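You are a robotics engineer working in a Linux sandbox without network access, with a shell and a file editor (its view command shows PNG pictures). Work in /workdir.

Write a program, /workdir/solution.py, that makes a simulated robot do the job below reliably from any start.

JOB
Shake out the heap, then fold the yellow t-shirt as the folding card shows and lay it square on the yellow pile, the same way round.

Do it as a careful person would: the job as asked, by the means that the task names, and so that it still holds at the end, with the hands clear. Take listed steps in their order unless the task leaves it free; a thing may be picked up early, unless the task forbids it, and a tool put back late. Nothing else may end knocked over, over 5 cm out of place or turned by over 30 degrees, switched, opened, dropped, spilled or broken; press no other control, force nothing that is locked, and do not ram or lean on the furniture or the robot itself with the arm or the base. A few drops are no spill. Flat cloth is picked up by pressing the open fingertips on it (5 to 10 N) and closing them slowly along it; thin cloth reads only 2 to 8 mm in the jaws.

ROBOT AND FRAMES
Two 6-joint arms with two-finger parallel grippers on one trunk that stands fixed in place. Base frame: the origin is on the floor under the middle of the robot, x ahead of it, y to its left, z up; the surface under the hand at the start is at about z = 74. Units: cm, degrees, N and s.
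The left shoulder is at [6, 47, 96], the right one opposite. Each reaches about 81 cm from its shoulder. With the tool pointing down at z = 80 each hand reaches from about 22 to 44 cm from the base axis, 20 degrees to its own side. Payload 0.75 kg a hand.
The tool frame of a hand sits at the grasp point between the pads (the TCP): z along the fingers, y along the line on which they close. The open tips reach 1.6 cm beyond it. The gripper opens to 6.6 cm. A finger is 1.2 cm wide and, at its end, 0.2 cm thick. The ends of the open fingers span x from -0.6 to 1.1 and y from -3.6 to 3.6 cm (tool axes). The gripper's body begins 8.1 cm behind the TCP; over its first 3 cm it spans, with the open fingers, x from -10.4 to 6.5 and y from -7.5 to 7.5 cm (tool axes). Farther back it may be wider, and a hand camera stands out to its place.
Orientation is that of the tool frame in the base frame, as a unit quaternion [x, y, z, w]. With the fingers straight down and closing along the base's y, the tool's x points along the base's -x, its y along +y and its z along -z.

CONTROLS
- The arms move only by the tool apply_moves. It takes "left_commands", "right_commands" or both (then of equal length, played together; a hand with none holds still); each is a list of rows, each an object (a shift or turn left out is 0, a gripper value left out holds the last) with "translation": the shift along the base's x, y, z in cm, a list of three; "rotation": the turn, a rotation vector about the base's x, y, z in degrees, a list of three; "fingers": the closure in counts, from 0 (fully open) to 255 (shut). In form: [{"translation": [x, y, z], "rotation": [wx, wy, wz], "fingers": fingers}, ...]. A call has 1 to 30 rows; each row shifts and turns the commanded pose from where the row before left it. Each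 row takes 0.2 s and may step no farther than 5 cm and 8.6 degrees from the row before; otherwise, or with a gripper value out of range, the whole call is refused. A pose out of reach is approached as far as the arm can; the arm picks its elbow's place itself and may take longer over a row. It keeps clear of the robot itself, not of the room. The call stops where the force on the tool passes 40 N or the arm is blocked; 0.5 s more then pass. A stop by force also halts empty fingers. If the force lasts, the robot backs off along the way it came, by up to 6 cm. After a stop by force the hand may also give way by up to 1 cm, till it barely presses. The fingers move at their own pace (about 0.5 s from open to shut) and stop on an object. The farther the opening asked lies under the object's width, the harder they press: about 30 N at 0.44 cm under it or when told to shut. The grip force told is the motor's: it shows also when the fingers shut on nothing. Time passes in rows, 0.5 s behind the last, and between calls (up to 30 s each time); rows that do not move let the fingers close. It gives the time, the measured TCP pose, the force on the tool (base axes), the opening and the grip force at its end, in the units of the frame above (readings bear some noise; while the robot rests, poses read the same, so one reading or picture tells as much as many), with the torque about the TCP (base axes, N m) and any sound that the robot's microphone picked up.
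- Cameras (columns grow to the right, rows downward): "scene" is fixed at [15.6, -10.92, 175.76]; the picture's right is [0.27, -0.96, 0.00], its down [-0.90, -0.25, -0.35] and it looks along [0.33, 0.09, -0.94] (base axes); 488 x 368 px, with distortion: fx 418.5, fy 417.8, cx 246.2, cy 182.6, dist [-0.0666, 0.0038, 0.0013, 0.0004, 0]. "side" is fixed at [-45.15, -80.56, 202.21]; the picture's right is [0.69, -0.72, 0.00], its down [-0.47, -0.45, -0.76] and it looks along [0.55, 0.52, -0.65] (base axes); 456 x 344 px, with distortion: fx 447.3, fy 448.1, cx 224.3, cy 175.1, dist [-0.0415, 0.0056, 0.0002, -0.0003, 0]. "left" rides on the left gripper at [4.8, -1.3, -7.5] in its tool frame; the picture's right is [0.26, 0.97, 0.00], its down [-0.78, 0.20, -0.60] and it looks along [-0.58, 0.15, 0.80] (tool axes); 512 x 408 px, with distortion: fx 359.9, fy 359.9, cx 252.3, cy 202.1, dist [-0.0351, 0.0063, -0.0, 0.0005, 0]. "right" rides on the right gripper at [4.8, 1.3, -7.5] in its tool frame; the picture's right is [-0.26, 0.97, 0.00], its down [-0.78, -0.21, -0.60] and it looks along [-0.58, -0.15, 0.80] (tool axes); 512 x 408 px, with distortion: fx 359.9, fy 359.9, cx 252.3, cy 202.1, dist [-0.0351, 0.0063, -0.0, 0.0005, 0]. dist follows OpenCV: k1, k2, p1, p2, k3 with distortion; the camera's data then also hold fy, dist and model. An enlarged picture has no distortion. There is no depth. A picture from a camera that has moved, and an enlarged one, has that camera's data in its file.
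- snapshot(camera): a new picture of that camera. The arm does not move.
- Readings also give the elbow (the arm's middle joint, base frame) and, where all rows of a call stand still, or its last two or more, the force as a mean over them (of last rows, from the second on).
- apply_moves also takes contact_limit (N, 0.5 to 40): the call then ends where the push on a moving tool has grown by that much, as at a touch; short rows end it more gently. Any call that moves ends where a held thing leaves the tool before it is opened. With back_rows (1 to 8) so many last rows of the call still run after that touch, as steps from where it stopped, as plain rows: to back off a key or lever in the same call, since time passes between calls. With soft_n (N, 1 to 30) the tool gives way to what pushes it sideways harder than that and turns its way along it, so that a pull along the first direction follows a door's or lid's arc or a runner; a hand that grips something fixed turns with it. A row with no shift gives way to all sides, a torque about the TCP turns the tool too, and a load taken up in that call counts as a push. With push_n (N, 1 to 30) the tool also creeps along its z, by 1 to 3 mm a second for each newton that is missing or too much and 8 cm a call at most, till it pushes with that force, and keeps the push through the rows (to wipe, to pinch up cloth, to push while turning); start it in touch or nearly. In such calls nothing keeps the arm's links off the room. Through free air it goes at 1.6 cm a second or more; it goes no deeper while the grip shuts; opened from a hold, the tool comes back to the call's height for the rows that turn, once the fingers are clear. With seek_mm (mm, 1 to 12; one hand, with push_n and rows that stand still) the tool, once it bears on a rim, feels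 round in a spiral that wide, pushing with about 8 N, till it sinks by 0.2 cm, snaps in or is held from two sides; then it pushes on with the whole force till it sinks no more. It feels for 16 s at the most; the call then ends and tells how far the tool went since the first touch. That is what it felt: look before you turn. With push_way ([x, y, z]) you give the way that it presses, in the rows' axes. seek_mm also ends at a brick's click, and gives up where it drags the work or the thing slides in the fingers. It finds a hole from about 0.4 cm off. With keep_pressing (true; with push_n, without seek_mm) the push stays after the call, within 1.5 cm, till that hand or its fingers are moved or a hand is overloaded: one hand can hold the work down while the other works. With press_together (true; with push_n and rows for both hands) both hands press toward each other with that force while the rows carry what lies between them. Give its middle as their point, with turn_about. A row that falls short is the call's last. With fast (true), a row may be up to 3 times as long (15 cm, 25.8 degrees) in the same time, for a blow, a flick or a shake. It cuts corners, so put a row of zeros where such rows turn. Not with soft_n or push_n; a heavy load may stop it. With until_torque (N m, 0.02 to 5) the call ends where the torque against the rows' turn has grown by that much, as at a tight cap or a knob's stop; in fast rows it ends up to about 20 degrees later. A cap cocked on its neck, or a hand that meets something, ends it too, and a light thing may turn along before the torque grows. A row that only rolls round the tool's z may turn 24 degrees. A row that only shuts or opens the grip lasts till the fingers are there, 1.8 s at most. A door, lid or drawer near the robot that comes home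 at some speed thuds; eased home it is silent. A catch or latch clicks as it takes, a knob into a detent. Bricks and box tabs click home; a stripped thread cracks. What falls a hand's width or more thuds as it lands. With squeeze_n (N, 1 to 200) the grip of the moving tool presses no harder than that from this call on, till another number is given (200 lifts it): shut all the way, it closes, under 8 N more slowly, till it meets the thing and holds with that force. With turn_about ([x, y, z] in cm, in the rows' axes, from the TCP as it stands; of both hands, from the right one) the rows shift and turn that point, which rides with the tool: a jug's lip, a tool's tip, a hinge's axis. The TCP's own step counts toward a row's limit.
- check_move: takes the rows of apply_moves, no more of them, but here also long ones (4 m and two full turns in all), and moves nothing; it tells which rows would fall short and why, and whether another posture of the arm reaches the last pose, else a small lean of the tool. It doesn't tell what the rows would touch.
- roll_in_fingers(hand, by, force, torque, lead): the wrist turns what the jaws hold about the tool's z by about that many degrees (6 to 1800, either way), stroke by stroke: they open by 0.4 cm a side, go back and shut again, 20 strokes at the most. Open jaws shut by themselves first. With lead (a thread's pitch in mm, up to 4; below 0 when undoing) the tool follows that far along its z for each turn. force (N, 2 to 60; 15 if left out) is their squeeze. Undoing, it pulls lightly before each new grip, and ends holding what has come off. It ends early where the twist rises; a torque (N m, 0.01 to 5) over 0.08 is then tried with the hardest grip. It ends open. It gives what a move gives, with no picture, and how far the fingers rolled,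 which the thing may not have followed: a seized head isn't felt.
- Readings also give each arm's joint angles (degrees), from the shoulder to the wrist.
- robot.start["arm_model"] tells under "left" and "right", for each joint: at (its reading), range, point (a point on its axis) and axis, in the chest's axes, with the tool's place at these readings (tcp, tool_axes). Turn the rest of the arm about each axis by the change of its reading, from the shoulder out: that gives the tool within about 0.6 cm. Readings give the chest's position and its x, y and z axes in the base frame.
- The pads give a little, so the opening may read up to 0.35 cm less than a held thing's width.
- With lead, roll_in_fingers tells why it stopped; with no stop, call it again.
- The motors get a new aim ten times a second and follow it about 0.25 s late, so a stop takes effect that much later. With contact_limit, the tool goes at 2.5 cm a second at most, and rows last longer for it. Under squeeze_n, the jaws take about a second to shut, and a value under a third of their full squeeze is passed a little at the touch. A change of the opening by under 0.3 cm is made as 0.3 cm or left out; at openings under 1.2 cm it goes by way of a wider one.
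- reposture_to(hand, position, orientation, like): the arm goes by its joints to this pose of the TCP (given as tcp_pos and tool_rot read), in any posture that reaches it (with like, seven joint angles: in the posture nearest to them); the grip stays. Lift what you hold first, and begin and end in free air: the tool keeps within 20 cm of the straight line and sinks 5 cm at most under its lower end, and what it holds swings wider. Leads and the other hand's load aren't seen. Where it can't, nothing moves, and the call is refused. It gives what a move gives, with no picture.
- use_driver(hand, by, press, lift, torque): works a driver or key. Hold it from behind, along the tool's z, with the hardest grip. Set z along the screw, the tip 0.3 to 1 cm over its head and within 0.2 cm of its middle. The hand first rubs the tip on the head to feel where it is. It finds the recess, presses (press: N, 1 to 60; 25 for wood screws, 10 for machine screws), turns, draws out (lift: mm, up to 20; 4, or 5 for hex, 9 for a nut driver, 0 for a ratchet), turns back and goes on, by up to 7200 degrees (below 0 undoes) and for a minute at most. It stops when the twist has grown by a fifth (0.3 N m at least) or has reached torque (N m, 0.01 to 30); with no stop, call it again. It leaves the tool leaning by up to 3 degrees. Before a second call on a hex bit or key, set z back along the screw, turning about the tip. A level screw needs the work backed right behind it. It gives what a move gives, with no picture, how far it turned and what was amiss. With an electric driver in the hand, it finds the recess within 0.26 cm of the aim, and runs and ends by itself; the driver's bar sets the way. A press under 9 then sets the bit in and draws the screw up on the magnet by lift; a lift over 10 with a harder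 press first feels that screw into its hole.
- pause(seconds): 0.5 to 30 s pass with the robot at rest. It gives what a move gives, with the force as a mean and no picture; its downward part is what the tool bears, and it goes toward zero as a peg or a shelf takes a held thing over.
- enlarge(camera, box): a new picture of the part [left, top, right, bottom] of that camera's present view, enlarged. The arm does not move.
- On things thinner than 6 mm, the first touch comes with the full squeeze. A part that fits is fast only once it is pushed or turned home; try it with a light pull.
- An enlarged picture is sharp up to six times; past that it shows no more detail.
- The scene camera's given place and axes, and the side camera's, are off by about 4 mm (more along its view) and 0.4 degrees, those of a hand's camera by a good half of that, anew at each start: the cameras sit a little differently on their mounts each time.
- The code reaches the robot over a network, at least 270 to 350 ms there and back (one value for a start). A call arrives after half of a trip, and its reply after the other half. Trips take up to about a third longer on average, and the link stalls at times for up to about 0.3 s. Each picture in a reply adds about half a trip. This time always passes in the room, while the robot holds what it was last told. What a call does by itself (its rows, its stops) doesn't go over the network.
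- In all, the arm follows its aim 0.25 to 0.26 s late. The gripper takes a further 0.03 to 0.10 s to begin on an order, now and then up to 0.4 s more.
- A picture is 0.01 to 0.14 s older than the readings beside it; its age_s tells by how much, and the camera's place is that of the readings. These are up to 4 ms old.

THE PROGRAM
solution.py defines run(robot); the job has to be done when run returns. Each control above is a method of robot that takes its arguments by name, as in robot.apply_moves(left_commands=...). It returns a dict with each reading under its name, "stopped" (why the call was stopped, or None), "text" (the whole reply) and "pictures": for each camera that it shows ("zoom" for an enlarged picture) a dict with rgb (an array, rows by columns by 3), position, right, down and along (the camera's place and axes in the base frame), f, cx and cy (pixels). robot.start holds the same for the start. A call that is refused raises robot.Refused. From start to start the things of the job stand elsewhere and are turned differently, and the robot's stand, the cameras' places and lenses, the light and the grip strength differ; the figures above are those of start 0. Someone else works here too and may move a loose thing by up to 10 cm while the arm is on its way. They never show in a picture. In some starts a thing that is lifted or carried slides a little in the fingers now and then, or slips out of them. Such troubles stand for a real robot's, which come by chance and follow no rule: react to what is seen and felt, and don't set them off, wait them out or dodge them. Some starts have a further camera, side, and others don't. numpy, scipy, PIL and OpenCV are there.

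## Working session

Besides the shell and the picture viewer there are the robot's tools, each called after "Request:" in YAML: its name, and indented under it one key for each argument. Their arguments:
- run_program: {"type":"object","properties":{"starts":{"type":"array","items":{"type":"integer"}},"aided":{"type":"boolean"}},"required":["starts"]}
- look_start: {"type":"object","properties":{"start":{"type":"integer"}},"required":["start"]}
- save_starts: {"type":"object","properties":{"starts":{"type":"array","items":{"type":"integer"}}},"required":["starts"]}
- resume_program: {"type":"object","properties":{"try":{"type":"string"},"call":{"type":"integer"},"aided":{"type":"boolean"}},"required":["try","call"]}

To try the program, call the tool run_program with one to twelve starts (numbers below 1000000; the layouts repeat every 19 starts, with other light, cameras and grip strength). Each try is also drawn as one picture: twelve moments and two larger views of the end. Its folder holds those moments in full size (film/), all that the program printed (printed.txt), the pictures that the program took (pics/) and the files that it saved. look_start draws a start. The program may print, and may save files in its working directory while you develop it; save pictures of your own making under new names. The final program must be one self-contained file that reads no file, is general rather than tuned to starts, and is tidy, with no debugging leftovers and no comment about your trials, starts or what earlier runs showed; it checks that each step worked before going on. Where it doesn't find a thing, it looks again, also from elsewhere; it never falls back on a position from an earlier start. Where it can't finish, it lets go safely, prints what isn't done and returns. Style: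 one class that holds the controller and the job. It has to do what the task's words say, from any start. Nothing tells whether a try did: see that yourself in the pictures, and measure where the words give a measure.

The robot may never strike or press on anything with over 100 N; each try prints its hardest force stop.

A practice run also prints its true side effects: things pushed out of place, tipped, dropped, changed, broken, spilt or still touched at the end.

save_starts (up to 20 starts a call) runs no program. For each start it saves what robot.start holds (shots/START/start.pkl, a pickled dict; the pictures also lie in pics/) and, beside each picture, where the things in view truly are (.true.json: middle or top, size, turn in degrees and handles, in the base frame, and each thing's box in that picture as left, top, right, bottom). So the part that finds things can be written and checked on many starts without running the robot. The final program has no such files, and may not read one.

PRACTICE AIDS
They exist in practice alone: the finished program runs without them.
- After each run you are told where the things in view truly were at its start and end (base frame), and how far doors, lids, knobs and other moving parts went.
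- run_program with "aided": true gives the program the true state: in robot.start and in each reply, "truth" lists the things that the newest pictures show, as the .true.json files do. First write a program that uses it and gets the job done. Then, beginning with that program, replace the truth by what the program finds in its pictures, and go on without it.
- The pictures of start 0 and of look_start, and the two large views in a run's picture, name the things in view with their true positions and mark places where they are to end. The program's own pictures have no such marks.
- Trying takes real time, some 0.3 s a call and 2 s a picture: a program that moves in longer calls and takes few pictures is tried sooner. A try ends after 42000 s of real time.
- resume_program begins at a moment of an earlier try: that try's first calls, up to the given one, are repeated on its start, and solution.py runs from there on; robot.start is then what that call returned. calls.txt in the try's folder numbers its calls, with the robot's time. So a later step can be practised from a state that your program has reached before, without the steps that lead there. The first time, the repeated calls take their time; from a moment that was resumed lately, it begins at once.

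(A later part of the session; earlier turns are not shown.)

Request:
run_program:
  starts: [12,1,2,3,5,6,8,9,11,16,17,26]
  aided: true

```text
start 12: the program ran to its end; ended at 305 s after 137 calls; force stops 0; side effects: club pile was pushed out of place; picture: runs/039_start12/film.png
truly, at the start (base frame, cm): yellow t-shirt middle [43.2, 12.0, 77.5], its own corners (two of the hem, then the upper outer ends) [[46.9, 6.6, 74.1], [41.2, 10.6, 74.1], [42.0, 22.5, 74.1], [46.5, 15.2, 74.1]], the middle of its top edge [45.0, 14.0, 81.6], 17% lying open; folded yellow t-shirt middle [39.4, 39.2, 77.1], turned -90.0 degrees; folded yellow t-shirt middle [40.3, 39.5, 75.0], turned -93.0 degrees; folding card middle [70.9, 28.2, 88.5], turned -97.0 degrees; azurite box middle [37.7, -37.6, 75.7], turned -83.0 degrees; malachite box middle [28.5, -37.6, 75.7], turned -96.0 degrees
truly, at the end (base frame, cm): yellow t-shirt middle [37.5, -5.3, 74.8], its own corners (two of the hem, then the upper outer ends) [[20.6, -26.0, 74.2], [38.9, -28.6, 74.5], [61.5, -2.7, 74.5], [32.3, 6.5, 75.7]], the middle of its top edge [41.3, 13.6, 76.3], 73% lying open; brown carton left bottom flap middle [30.0, -63.5, 74.8], turned to 0.0 degrees (shut 90.0, open 0.0); brown carton front bottom flap middle [29.6, -67.0, 74.2], turned to 0.0 degrees (shut 90.0, open 0.0); brown carton left wall middle [38.0, -63.5, 74.8], turned to 2.0 degrees (shut 90.0, open 0.0); brown carton back bottom flap middle [29.6, -81.0, 75.1], turned to 0.0 degrees (shut 90.0, open 0.0); pyrite box middle [37.7, -47.8, 75.7], turned -93.0 degrees; brown carton back wall middle [38.0, -81.0, 75.1], turned to 178.0 degrees (shut 90.0, open 0.0); brown carton left top flap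 middle [46.0, -63.5, 74.8], turned to 0.0 degrees (shut 90.0, open 0.0); malachite box middle [28.5, -37.6, 75.7], turned -96.0 degrees; brown carton back top flap middle [46.4, -81.0, 75.1], turned to 0.0 degrees (shut 90.0, open 0.0); azurite box middle [37.7, -37.6, 75.7], turned -83.0 degrees
truly, parts that move: brown carton left bottom flap turns from 90 (shut) to 0 (open) degrees: 0 at the start, 0 to 0 on the way, 0 at the end; brown carton front bottom flap turns from 90 (shut) to 0 (open) degrees: 0 at the start, 0 to 0 on the way, 0 at the end; brown carton left wall turns from 90 (shut) to 0 (open) degrees: 2 at the start, 2 to 2 on the way, 2 at the end; brown carton back bottom flap turns from 90 (shut) to 0 (open) degrees: 0 at the start, 0 to 0 on the way, 0 at the end; brown carton back wall turns from 90 (shut) to 0 (open) degrees: 178 at the start, 178 to 178 on the way, 178 at the end; brown carton left top flap turns from 90 (shut) to 0 (open) degrees: 0 at the start, 0 to 0 on the way, 0 at the end; brown carton back top flap turns from 90 (shut) to 0 (open) degrees: 0 at the start, 0 to 0 on the way, 0 at the end

start 1: the program ran to its end; ended at 346 s after 152 calls; force stops 0; side effects: none; picture: runs/039_start1/film.png
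truly, at the start (base frame, cm): yellow t-shirt middle [46.6, -0.7, 77.5], its own corners (two of the hem, then the upper outer ends) [[51.2, -5.3, 74.1], [44.9, -2.4, 74.1], [43.4, 9.5, 74.1], [49.2, 3.1, 74.1]], the middle of its top edge [48.0, 1.6, 81.6], 17% lying open; folded yellow t-shirt middle [46.7, 21.5, 77.1], turned -80.0 degrees; folded yellow t-shirt middle [47.8, 22.8, 75.0], turned -83.0 degrees
truly, at the end (base frame, cm): yellow t-shirt middle [39.8, -22.2, 74.8], its own corners (two of the hem, then the upper outer ends) [[29.3, 2.3, 74.4], [47.2, 1.2, 74.5], [56.9, -30.0, 74.6], [41.6, -31.4, 77.9]], the middle of its top edge [36.2, -42.7, 74.2], 65% lying open; amethyst box middle [33.5, -62.8, 75.7], turned -85.0 degrees; malachite box middle [33.5, -52.6, 75.7], turned -96.0 degrees; brown carton left bottom flap middle [35.0, -78.5, 74.8], turned to 0.0 degrees (shut 90.0, open 0.0); pyrite box middle [42.7, -62.8, 75.7], turned -93.0 degrees; brown carton front bottom flap middle [34.6, -82.0, 74.2], turned to 0.0 degrees (shut 90.0, open 0.0); azurite box middle [42.7, -52.6, 75.7], turned -83.0 degrees; brown carton left wall middle [43.0, -78.5, 74.8], turned to 2.0 degrees (shut 90.0, open 0.0); brown carton middle [43.0, -82.0, 74.2], turned -90.0 degrees
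truly, parts that move: brown carton left bottom flap turns from 90 (shut) to 0 (open) degrees: 0 at the start, 0 to 0 on the way, 0 at the end; brown carton front bottom flap turns from 90 (shut) to 0 (open) degrees: 0 at the start, 0 to 0 on the way, 0 at the end; brown carton left top flap turns from 90 (shut) to 0 (open) degrees: 0 at the start, 0 to 0 on the way, 0 at the end; brown carton left wall turns from 90 (shut) to 0 (open) degrees: 2 at the start, 2 to 2 on the way, 2 at the end

start 2: the program ran to its end; ended at 406 s after 170 calls; force stops 0; side effects: club pile was pushed out of place; picture: runs/039_start2/film.png
truly, at the start (base frame, cm): yellow t-shirt middle [42.2, -2.9, 77.5], its own corners (two of the hem, then the upper outer ends) [[42.4, -9.4, 74.1], [39.8, -3.0, 74.1], [46.9, 6.6, 74.1], [46.7, -2.0, 74.1]], the middle of its top edge [44.8, -2.2, 81.6], 17% lying open; folded yellow t-shirt middle [51.0, 27.2, 77.1], turned -73.0 degrees; folded yellow t-shirt middle [52.0, 28.5, 75.0], turned -75.0 degrees; malachite box middle [33.5, -52.6, 75.7], turned -96.0 degrees; azurite box middle [42.7, -52.6, 75.7], turned -83.0 degrees
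truly, at the end (base frame, cm): yellow t-shirt middle [42.7, -16.6, 74.8], its own corners (two of the hem, then the upper outer ends) [[34.8, 4.6, 74.2], [43.6, -26.4, 76.2], [44.5, -27.7, 74.1], [59.3, 3.6, 74.8]], the middle of its top edge [59.6, -24.4, 74.2], 61% lying open; amethyst box middle [33.5, -62.8, 75.7], turned -85.0 degrees; malachite box middle [33.5, -52.6, 75.7], turned -96.0 degrees; brown carton left bottom flap middle [35.0, -78.5, 74.8], turned to 0.0 degrees (shut 90.0, open 0.0); pyrite box middle [42.7, -62.8, 75.7], turned -93.0 degrees; brown carton front bottom flap middle [34.6, -82.0, 74.2], turned to 0.0 degrees (shut 90.0, open 0.0); azurite box middle [42.7, -52.6, 75.7], turned -83.0 degrees; brown carton left wall middle [43.0, -78.5, 74.8], turned to 2.0 degrees (shut 90.0, open 0.0); brown carton middle [43.0, -82.0, 74.2], turned -90.0 degrees
truly, parts that move: brown carton left bottom flap turns from 90 (shut) to 0 (open) degrees: 0 at the start, 0 to 0 on the way, 0 at the end; brown carton front bottom flap turns from 90 (shut) to 0 (open) degrees: 0 at the start, 0 to 0 on the way, 0 at the end; brown carton left wall turns from 90 (shut) to 0 (open) degrees: 2 at the start, 2 to 2 on the way, 2 at the end; brown carton left top flap turns from 90 (shut) to 0 (open) degrees: 0 at the start, 0 to 0 on the way, 0 at the end; brown carton back bottom flap turns from 90 (shut) to 0 (open) degrees: 0 at the start, 0 to 0 on the way, 0 at the end

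start 3: the program ran to its end; ended at 344 s after 147 calls; force stops 0; side effects: none; picture: runs/039_start3/film.png
truly, at the start (base frame, cm): yellow t-shirt middle [44.9, -8.4, 77.5], its own corners (two of the hem, then the upper outer ends) [[47.4, -14.4, 74.1], [42.6, -9.3, 74.1], [45.9, 2.2, 74.1], [48.7, -5.9, 74.1]], the middle of its top edge [47.1, -6.7, 81.6], 17% lying open; folded yellow t-shirt middle [40.7, 22.7, 77.1], turned -85.0 degrees; folded yellow t-shirt middle [41.9, 23.5, 75.0], turned -87.0 degrees
truly, at the end (base frame, cm): yellow t-shirt middle [41.0, -20.8, 74.9], its own corners (two of the hem, then the upper outer ends) [[31.6, 3.0, 74.4], [45.1, 3.5, 74.2], [58.3, -28.9, 74.8], [42.5, -32.5, 74.6]], the middle of its top edge [39.4, -41.4, 74.2], 64% lying open; amethyst box middle [33.5, -62.8, 75.7], turned -85.0 degrees; malachite box middle [33.5, -52.6, 75.7], turned -96.0 degrees; brown carton left bottom flap middle [35.0, -78.5, 74.8], turned to 0.0 degrees (shut 90.0, open 0.0); pyrite box middle [42.7, -62.8, 75.7], turned -93.0 degrees; brown carton front bottom flap middle [34.6, -82.0, 74.2], turned to 0.0 degrees (shut 90.0, open 0.0); azurite box middle [42.7, -52.6, 75.7], turned -83.0 degrees; brown carton left wall middle [43.0, -78.5, 74.8], turned to 2.0 degrees (shut 90.0, open 0.0); brown carton middle [43.0, -82.0, 74.2], turned -90.0 degrees; brown carton left top flap middle [51.0, -78.5, 74.8], turned to 0.0 degrees (shut 90.0, open 0.0); brown carton back bottom flap middle [34.6, -96.0, 75.1], turned to 0.0 degrees (shut 90.0, open 0.0)
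truly, parts that move: brown carton left top flap turns from 90 (shut) to 0 (open) degrees: 0 at the start, 0 to 0 on the way, 0 at the end; brown carton left bottom flap turns from 90 (shut) to 0 (open) degrees: 0 at the start, 0 to 0 on the way, 0 at the end; brown carton front bottom flap turns from 90 (shut) to 0 (open) degrees: 0 at the start, 0 to 0 on the way, 0 at the end; brown carton left wall turns from 90 (shut) to 0 (open) degrees: 2 at the start, 2 to 2 on the way, 2 at the end; brown carton back bottom flap turns from 90 (shut) to 0 (open) degrees: 0 at the start, 0 to 0 on the way, 0 at the end

start 5: the program ran to its end; ended at 341 s after 150 calls; force stops 0; side effects: none; picture: runs/039_start5/film.png
truly, at the start (base frame, cm): yellow t-shirt middle [41.0, 1.0, 77.5], its own corners (two of the hem, then the upper outer ends) [[45.1, -4.0, 74.1], [39.1, -0.5, 74.1], [38.9, 11.5, 74.1], [44.0, 4.5, 74.1]], the middle of its top edge [42.6, 3.2, 81.6], 17% lying open; folded yellow t-shirt middle [46.2, 42.4, 77.1], turned -90.0 degrees; folded yellow t-shirt middle [47.1, 42.8, 75.0], turned -92.0 degrees; folding card middle [79.0, 29.4, 88.5], turned -98.0 degrees; malachite box middle [33.5, -42.6, 75.7], turned -96.0 degrees; azurite box middle [42.7, -42.6, 75.7], turned -83.0 degrees
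truly, at the end (base frame, cm): yellow t-shirt middle [42.5, -8.6, 75.2], its own corners (two of the hem, then the upper outer ends) [[42.4, 14.3, 74.8], [36.5, 6.2, 74.2], [57.8, -14.0, 74.8], [46.2, -23.3, 74.8]], the middle of its top edge [35.6, -26.0, 74.4], 52% lying open; brown carton left bottom flap middle [35.0, -68.5, 74.8], turned to 0.0 degrees (shut 90.0, open 0.0); brown carton front bottom flap middle [34.6, -72.0, 74.2], turned to 0.0 degrees (shut 90.0, open 0.0); amethyst box middle [33.5, -52.8, 75.7], turned -85.0 degrees; brown carton back bottom flap middle [34.6, -86.0, 75.1], turned to 0.0 degrees (shut 90.0, open 0.0); brown carton left wall middle [43.0, -68.5, 74.8], turned to 2.0 degrees (shut 90.0, open 0.0); brown carton middle [43.0, -72.0, 74.2], turned -90.0 degrees; pyrite box middle [42.7, -52.8, 75.7], turned -93.0 degrees; malachite box middle [33.5, -42.6, 75.7], turned -96.0 degrees; brown carton back wall middle [43.0, -86.0, 75.1], turned to 178.0 degrees (shut 90.0, open 0.0); folded yellow t-shirt middle [46.2, 42.4, 77.1], turned -90.0 degrees; folded yellow t-shirt middle [47.1, 42.8, 75.0], turned -92.0 degrees; brown carton left top flap middle [51.0, -68.5, 74.8], turned to 0.0 degrees (shut 90.0, open 0.0)
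truly, parts that move: brown carton left bottom flap turns from 90 (shut) to 0 (open) degrees: 0 at the start, 0 to 0 on the way, 0 at the end; brown carton front bottom flap turns from 90 (shut) to 0 (open) degrees: 0 at the start, 0 to 0 on the way, 0 at the end; brown carton left wall turns from 90 (shut) to 0 (open) degrees: 2 at the start, 2 to 2 on the way, 2 at the end; brown carton back bottom flap turns from 90 (shut) to 0 (open) degrees: 0 at the start, 0 to 0 on the way, 0 at the end; brown carton back wall turns from 90 (shut) to 0 (open) degrees: 178 at the start, 178 to 178 on the way, 178 at the end; brown carton left top flap turns from 90 (shut) to 0 (open) degrees: 0 at the start, 0 to 0 on the way, 0 at the end

start 6: the program ran to its end; ended at 300 s after 139 calls; force stops 0; side effects: club pile was pushed out of place; picture: runs/039_start6/film.png
truly, at the start (base frame, cm): yellow t-shirt middle [47.6, -6.5, 77.5], its own corners (two of the hem, then the upper outer ends) [[52.2, -11.0, 74.1], [45.9, -8.2, 74.1], [44.4, 3.7, 74.1], [50.2, -2.7, 74.1]], the middle of its top edge [49.0, -4.1, 81.6], 17% lying open; folded yellow t-shirt middle [43.3, 25.6, 77.1], turned -87.0 degrees; folded yellow t-shirt middle [44.3, 26.1, 75.0], turned -90.0 degrees
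truly, at the end (base frame, cm): yellow t-shirt middle [33.6, 27.2, 79.5], its own corners (two of the hem, then the upper outer ends) [[45.1, 19.2, 79.2], [45.3, 30.9, 79.6], [34.2, 22.7, 80.3], [33.7, 30.9, 78.6]], the middle of its top edge [44.8, 25.9, 78.9], 27% lying open; folded yellow t-shirt middle [34.6, 26.4, 77.1], turned -92.0 degrees; folded yellow t-shirt middle [35.6, 26.6, 75.0], turned -94.0 degrees; amethyst box middle [33.5, -62.8, 75.7], turned -85.0 degrees; malachite box middle [33.5, -52.6, 75.7], turned -96.0 degrees; brown carton left bottom flap middle [35.0, -78.5, 74.8], turned to 0.0 degrees (shut 90.0, open 0.0); pyrite box middle [42.7, -62.8, 75.7], turned -93.0 degrees; brown carton front bottom flap middle [34.6, -82.0, 74.2], turned to 0.0 degrees (shut 90.0, open 0.0); azurite box middle [42.7, -52.6, 75.7], turned -83.0 degrees; brown carton left wall middle [43.0, -78.5, 74.8], turned to 2.0 degrees (shut 90.0, open 0.0); brown carton middle [43.0, -82.0, 74.2], turned -90.0 degrees
truly, parts that move: brown carton left bottom flap turns from 90 (shut) to 0 (open) degrees: 0 at the start, 0 to 0 on the way, 0 at the end; brown carton front bottom flap turns from 90 (shut) to 0 (open) degrees: 0 at the start, 0 to 0 on the way, 0 at the end; brown carton left wall turns from 90 (shut) to 0 (open) degrees: 2 at the start, 2 to 2 on the way, 2 at the end

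start 8: the program ran to its end; ended at 274 s after 127 calls; force stops 0; side effects: none; picture: runs/039_start8/film.png
truly, at the start (base frame, cm): yellow t-shirt middle [35.3, -5.7, 77.5], its own corners (two of the hem, then the upper outer ends) [[36.0, -12.1, 74.1], [32.9, -5.9, 74.1], [39.3, 4.2, 74.1], [39.7, -4.4, 74.1]], the middle of its top edge [37.8, -4.8, 81.6], 17% lying open; folded yellow t-shirt middle [44.0, 32.8, 77.1], turned -76.0 degrees; folded yellow t-shirt middle [45.1, 34.1, 75.0], turned -79.0 degrees; folding card middle [75.4, 21.9, 88.5], turned -87.0 degrees
truly, at the end (base frame, cm): yellow t-shirt middle [46.7, -13.0, 74.9], its own corners (two of the hem, then the upper outer ends) [[42.9, 5.5, 74.2], [35.4, 4.6, 74.2], [28.4, -33.7, 75.6], [71.0, -5.6, 74.3]], the middle of its top edge [56.0, -29.9, 74.2], 71% lying open; amethyst box middle [28.5, -57.8, 75.7], turned -85.0 degrees; brown carton left bottom flap middle [30.0, -73.5, 74.8], turned to 0.0 degrees (shut 90.0, open 0.0); brown carton front bottom flap middle [29.6, -77.0, 74.2], turned to 0.0 degrees (shut 90.0, open 0.0); pyrite box middle [37.7, -57.8, 75.7], turned -93.0 degrees; brown carton left wall middle [38.0, -73.5, 74.8], turned to 2.0 degrees (shut 90.0, open 0.0); malachite box middle [28.5, -47.6, 75.7], turned -96.0 degrees; brown carton middle [38.0, -77.0, 74.2], turned -90.0 degrees; azurite box middle [37.7, -47.6, 75.7], turned -83.0 degrees; brown carton back bottom flap middle [29.6, -91.0, 75.1], turned to 0.0 degrees (shut 90.0, open 0.0); brown carton left top flap middle [46.0, -73.5, 74.8], turned to 0.0 degrees (shut 90.0, open 0.0); brown carton front top flap middle [46.4, -77.0, 74.2], turned to 0.0 degrees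 (shut 90.0, open 0.0); brown carton back wall middle [38.0, -91.0, 75.1], turned to 178.0 degrees (shut 90.0, open 0.0)
truly, parts that move: brown carton left bottom flap turns from 90 (shut) to 0 (open) degrees: 0 at the start, 0 to 0 on the way, 0 at the end; brown carton front bottom flap turns from 90 (shut) to 0 (open) degrees: 0 at the start, 0 to 0 on the way, 0 at the end; brown carton left wall turns from 90 (shut) to 0 (open) degrees: 2 at the start, 2 to 2 on the way, 2 at the end; brown carton back bottom flap turns from 90 (shut) to 0 (open) degrees: 0 at the start, 0 to 0 on the way, 0 at the end; brown carton left top flap turns from 90 (shut) to 0 (open) degrees: 0 at the start, 0 to 0 on the way, 0 at the end; brown carton front top flap turns from 90 (shut) to 0 (open) degrees: 0 at the start, 0 to 0 on the way, 0 at the end; brown carton back wall turns from 90 (shut) to 0 (open) degrees: 178 at the start, 178 to 178 on the way, 178 at the end

start 9: the program ran to its end; ended at 271 s after 130 calls; force stops 0; side effects: club pile was pushed out of place; club tee is still touched; picture: runs/039_start9/film.png
truly, at the start (base frame, cm): yellow t-shirt middle [48.5, -10.9, 77.5], its own corners (two of the hem, then the upper outer ends) [[50.7, -17.1, 74.1], [46.2, -11.8, 74.1], [50.0, -0.4, 74.1], [52.5, -8.7, 74.1]], the middle of its top edge [50.7, -9.4, 81.6], 17% lying open; folded yellow t-shirt middle [50.2, 18.7, 77.1], turned -83.0 degrees; folded yellow t-shirt middle [51.4, 19.7, 75.0], turned -86.0 degrees; malachite box middle [38.5, -57.6, 75.7], turned -96.0 degrees; azurite box middle [47.7, -57.6, 75.7], turned -83.0 degrees
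truly, at the end (base frame, cm): yellow t-shirt middle [39.2, 0.6, 75.3], its own corners (two of the hem, then the upper outer ends) [[43.5, -9.4, 74.7], [36.6, -8.5, 74.5], [41.6, -4.1, 74.7], [40.8, -4.6, 76.8]], the middle of its top edge [37.1, -11.5, 74.2], 27% lying open; folded yellow t-shirt middle [39.9, 23.7, 77.1], turned -91.0 degrees; folded yellow t-shirt middle [41.8, 23.9, 75.0], turned -89.0 degrees; folding card middle [84.0, 1.8, 88.5], turned -83.0 degrees
truly, parts that move: brown carton left bottom flap turns from 90 (shut) to 0 (open) degrees: 0 at the start, 0 to 0 on the way, 0 at the end; brown carton front bottom flap turns from 90 (shut) to 0 (open) degrees: 0 at the start, 0 to 0 on the way, 0 at the end; brown carton left wall turns from 90 (shut) to 0 (open) degrees: 2 at the start, 2 to 2 on the way, 2 at the end; brown carton left top flap turns from 90 (shut) to 0 (open) degrees: 0 at the start, 0 to 0 on the way, 0 at the end

start 11: the program ran to its end; ended at 388 s after 173 calls; force stops 0; side effects: none; picture: runs/039_start11/film.png
truly, at the start (base frame, cm): yellow t-shirt middle [46.3, -10.3, 77.5], its own corners (two of the hem, then the upper outer ends) [[48.3, -16.5, 74.1], [44.0, -11.0, 74.1], [48.2, 0.2, 74.1], [50.4, -8.1, 74.1]], the middle of its top edge [48.6, -8.8, 81.6], 17% lying open; folded yellow t-shirt middle [44.8, 21.5, 77.1], turned -81.0 degrees; folded yellow t-shirt middle [46.0, 22.7, 75.0], turned -84.0 degrees; malachite box middle [33.5, -62.6, 75.7], turned -96.0 degrees; folding card middle [76.3, 7.4, 88.5], turned -70.0 degrees; azurite box middle [42.7, -62.6, 75.7], turned -83.0 degrees
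truly, at the end (base frame, cm): yellow t-shirt middle [40.9, -17.0, 74.6], its own corners (two of the hem, then the upper outer ends) [[43.8, -24.8, 75.3], [32.6, 4.9, 76.1], [56.9, 3.0, 75.0], [44.5, -30.8, 74.5]], the middle of its top edge [58.8, -25.2, 74.2], 66% lying open; malachite box middle [33.5, -62.6, 75.7], turned -96.0 degrees; amethyst box middle [33.5, -72.8, 75.7], turned -85.0 degrees; azurite box middle [42.7, -62.6, 75.7], turned -83.0 degrees; pyrite box middle [42.7, -72.8, 75.7], turned -93.0 degrees; brown carton left bottom flap middle [35.0, -88.5, 74.8], turned to 0.0 degrees (shut 90.0, open 0.0); brown carton front bottom flap middle [34.6, -92.0, 74.2], turned to 0.0 degrees (shut 90.0, open 0.0); brown carton left wall middle [43.0, -88.5, 74.8], turned to 2.0 degrees (shut 90.0, open 0.0)
truly, parts that move: brown carton left bottom flap turns from 90 (shut) to 0 (open) degrees: 0 at the start, 0 to 0 on the way, 0 at the end; brown carton front bottom flap turns from 90 (shut) to 0 (open) degrees: 0 at the start, 0 to 0 on the way, 0 at the end; brown carton left wall turns from 90 (shut) to 0 (open) degrees: 2 at the start, 2 to 2 on the way, 2 at the end

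start 16: the program ran to its end; ended at 297 s after 142 calls; force stops 0; side effects: none; picture: runs/039_start16/film.png
truly, at the start (base frame, cm): yellow t-shirt middle [49.2, 9.1, 77.5], its own corners (two of the hem, then the upper outer ends) [[53.4, 4.1, 74.1], [47.3, 7.5, 74.1], [46.9, 19.4, 74.1], [52.1, 12.6, 74.1]], the middle of its top edge [50.8, 11.3, 81.6], 17% lying open; folded yellow t-shirt middle [44.1, 31.8, 77.1], turned -83.0 degrees; folded yellow t-shirt middle [45.3, 32.7, 75.0], turned -86.0 degrees; malachite box middle [33.5, -42.6, 75.7], turned -96.0 degrees; folding card middle [73.7, 20.7, 88.5], turned -101.0 degrees; azurite box middle [42.7, -42.6, 75.7], turned -83.0 degrees
truly, at the end (base frame, cm): yellow t-shirt middle [44.7, 31.8, 79.4], its own corners (two of the hem, then the upper outer ends) [[56.6, 26.9, 79.1], [55.7, 34.3, 78.9], [45.0, 29.3, 79.2], [45.9, 34.9, 78.6]], the middle of its top edge [55.3, 31.7, 78.7], 28% lying open; brown carton left bottom flap middle [35.0, -68.5, 74.8], turned to 0.0 degrees (shut 90.0, open 0.0); brown carton front bottom flap middle [34.6, -72.0, 74.2], turned to 0.0 degrees (shut 90.0, open 0.0); amethyst box middle [33.5, -52.8, 75.7], turned -85.0 degrees; brown carton left wall middle [43.0, -68.5, 74.8], turned to 2.0 degrees (shut 90.0, open 0.0); brown carton back bottom flap middle [34.6, -86.0, 75.1], turned to 0.0 degrees (shut 90.0, open 0.0); brown carton middle [43.0, -72.0, 74.2], turned -90.0 degrees; pyrite box middle [42.7, -52.8, 75.7], turned -93.0 degrees; malachite box middle [33.5, -42.6, 75.7], turned -96.0 degrees; brown carton back wall middle [43.0, -86.0, 75.1], turned to 178.0 degrees (shut 90.0, open 0.0); brown carton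 left top flap middle [51.0, -68.5, 74.8], turned to 0.0 degrees (shut 90.0, open 0.0); azurite box middle [42.7, -42.6, 75.7], turned -83.0 degrees
truly, parts that move: brown carton left bottom flap turns from 90 (shut) to 0 (open) degrees: 0 at the start, 0 to 0 on the way, 0 at the end; brown carton front bottom flap turns from 90 (shut) to 0 (open) degrees: 0 at the start, 0 to 0 on the way, 0 at the end; brown carton left wall turns from 90 (shut) to 0 (open) degrees: 2 at the start, 2 to 2 on the way, 2 at the end; brown carton back bottom flap turns from 90 (shut) to 0 (open) degrees: 0 at the start, 0 to 0 on the way, 0 at the end; brown carton back wall turns from 90 (shut) to 0 (open) degrees: 178 at the start, 178 to 178 on the way, 178 at the end; brown carton left top flap turns from 90 (shut) to 0 (open) degrees: 0 at the start, 0 to 0 on the way, 0 at the end

start 17: the program ran to its end; ended at 247 s after 132 calls; force stops 0; side effects: none; picture: runs/039_start17/film.png
truly, at the start (base frame, cm): yellow t-shirt middle [39.3, -3.4, 77.5], its own corners (two of the hem, then the upper outer ends) [[41.0, -9.7, 74.1], [36.9, -4.1, 74.1], [41.8, 6.9, 74.1], [43.5, -1.5, 74.1]], the middle of its top edge [41.7, -2.1, 81.6], 17% lying open; folded yellow t-shirt middle [38.4, 34.9, 77.1], turned -100.0 degrees; folded yellow t-shirt middle [39.4, 34.5, 75.0], turned -103.0 degrees; folding card middle [69.3, 21.8, 88.5], turned -77.0 degrees; malachite box middle [28.5, -47.6, 75.7], turned -96.0 degrees; azurite box middle [37.7, -47.6, 75.7], turned -83.0 degrees
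truly, at the end (base frame, cm): yellow t-shirt middle [37.0, 35.4, 79.5], its own corners (two of the hem, then the upper outer ends) [[48.1, 31.9, 79.9], [49.1, 39.8, 78.9], [38.9, 30.8, 79.4], [38.0, 37.7, 78.9]], the middle of its top edge [46.7, 35.5, 78.7], 27% lying open; amethyst box middle [28.5, -57.8, 75.7], turned -85.0 degrees; brown carton left bottom flap middle [30.0, -73.5, 74.8], turned to 0.0 degrees (shut 90.0, open 0.0); brown carton front bottom flap middle [29.6, -77.0, 74.2], turned to 0.0 degrees (shut 90.0, open 0.0); pyrite box middle [37.7, -57.8, 75.7], turned -93.0 degrees; brown carton left wall middle [38.0, -73.5, 74.8], turned to 2.0 degrees (shut 90.0, open 0.0); malachite box middle [28.5, -47.6, 75.7], turned -96.0 degrees; brown carton middle [38.0, -77.0, 74.2], turned -90.0 degrees; azurite box middle [37.7, -47.6, 75.7], turned -83.0 degrees; brown carton back bottom flap middle [29.6, -91.0, 75.1], turned to 0.0 degrees (shut 90.0, open 0.0); brown carton left top flap middle [46.0, -73.5, 74.8], turned to 0.0 degrees (shut 90.0, open 0.0); brown carton front top flap middle [46.4, -77.0, 74.2], turned to 0.0 degrees (shut 90.0, open 0.0); folded yellow t-shirt middle [38.0, 35.2, 77.1], turned -89.0 degrees; brown carton back wall middle [38.0, -91.0, 75.1], turned to 178.0 degrees (shut 90.0, open 0.0); folded yellow t-shirt middle [38.8, 34.9, 75.0], turned -91.0 degrees
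truly, parts that move: brown carton left bottom flap turns from 90 (shut) to 0 (open) degrees: 0 at the start, 0 to 0 on the way, 0 at the end; brown carton front bottom flap turns from 90 (shut) to 0 (open) degrees: 0 at the start, 0 to 0 on the way, 0 at the end; brown carton left wall turns from 90 (shut) to 0 (open) degrees: 2 at the start, 2 to 2 on the way, 2 at the end; brown carton back bottom flap turns from 90 (shut) to 0 (open) degrees: 0 at the start, 0 to 0 on the way, 0 at the end; brown carton left top flap turns from 90 (shut) to 0 (open) degrees: 0 at the start, 0 to 0 on the way, 0 at the end; brown carton back wall turns from 90 (shut) to 0 (open) degrees: 178 at the start, 178 to 178 on the way, 178 at the end; brown carton front top flap turns from 90 (shut) to 0 (open) degrees: 0 at the start, 0 to 0 on the way, 0 at the end

start 26: the program ran to its end; ended at 237 s after 109 calls; force stops 0; side effects: club tee is still touched; picture: runs/039_start26/film.png
truly, at the start (base frame, cm): yellow t-shirt middle [44.1, 7.4, 77.5], its own corners (two of the hem, then the upper outer ends) [[46.2, 1.2, 74.1], [41.8, 6.6, 74.1], [45.7, 17.9, 74.1], [48.1, 9.6, 74.1]], the middle of its top edge [46.4, 8.8, 81.6], 17% lying open; folded yellow t-shirt middle [52.7, 39.7, 77.1], turned -100.0 degrees; folded yellow t-shirt middle [53.7, 39.2, 75.0], turned -102.0 degrees; malachite box middle [38.5, -37.6, 75.7], turned -96.0 degrees; azurite box middle [47.7, -37.6, 75.7], turned -83.0 degrees
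truly, at the end (base frame, cm): yellow t-shirt middle [52.5, -10.8, 111.7], its own corners (two of the hem, then the upper outer ends) [[48.7, -9.6, 85.4], [49.9, 0.9, 93.4], [54.0, 6.1, 129.6], [54.1, -23.3, 104.7]], the middle of its top edge [53.1, -17.1, 132.2], 11% lying open
truly, parts that move: brown carton left bottom flap turns from 90 (shut) to 0 (open) degrees: 0 at the start, 0 to 0 on the way, 0 at the end; brown carton left wall turns from 90 (shut) to 0 (open) degrees: 2 at the start, 2 to 2 on the way, 2 at the end; brown carton back wall turns from 90 (shut) to 0 (open) degrees: 178 at the start, 178 to 178 on the way, 178 at the end; brown carton left top flap turns from 90 (shut) to 0 (open) degrees: 0 at the start, 0 to 0 on the way, 0 at the end; brown carton front top flap turns from 90 (shut) to 0 (open) degrees: 0 at the start, 0 to 0 on the way, 0 at the end
```

```bash
cd /workdir; ls; ls runs | tail -20; wc -l src/*.py dev/*.py | tail -60
```

```text
__pycache__
dev
pics
runs
shots
solution.py
src
start0
tmp
031_start3
032_start3
033_start3
034_start3
035_start3
036_start3
037_start3
038_start3
039_start1
039_start11
039_start12
039_start16
039_start17
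039_start2
039_start26
039_start3
039_start5
039_start6
039_start8
039_start9
   449 src/a_base.py
   786 src/b_job.py
   279 dev/_e.py
   420 dev/a_base_v2.py
   693 dev/b_job_v2.py
   712 dev/b_job_v2b.py
   786 dev/b_job_v3a.py
    85 dev/core0.py
   137 dev/core1.py
   180 dev/core2.py
    22 dev/e1.py
    19 dev/e10s.py
    27 dev/e2.py
    14 dev/e2s.py
    82 dev/e3.py
    11 dev/e3s.py
    33 dev/e4.py
     6 dev/e4s.py
   153 dev/e5.py
     5 dev/e5s.py
    17 dev/e6.py
     9 dev/e6s.py
    29 dev/e7.py
     4 dev/e7s.py
    31 dev/e8.py
    15 dev/e8s.py
     7 dev/e9s.py
    26 dev/geo.py
    30 dev/mock.py
    31 dev/mock2.py
    11 dev/mock3.py
    14 dev/mont.py
    10 dev/pinches.py
    31 dev/rev.py
    25 dev/see0.py
    14 dev/show.py
    15 dev/v1.py
    26 dev/v2.py
    18 dev/v3.py
   125 dev/wrap.py
   122 dev/wrap_v2.py
   260 dev/x.py
  5769 total
```

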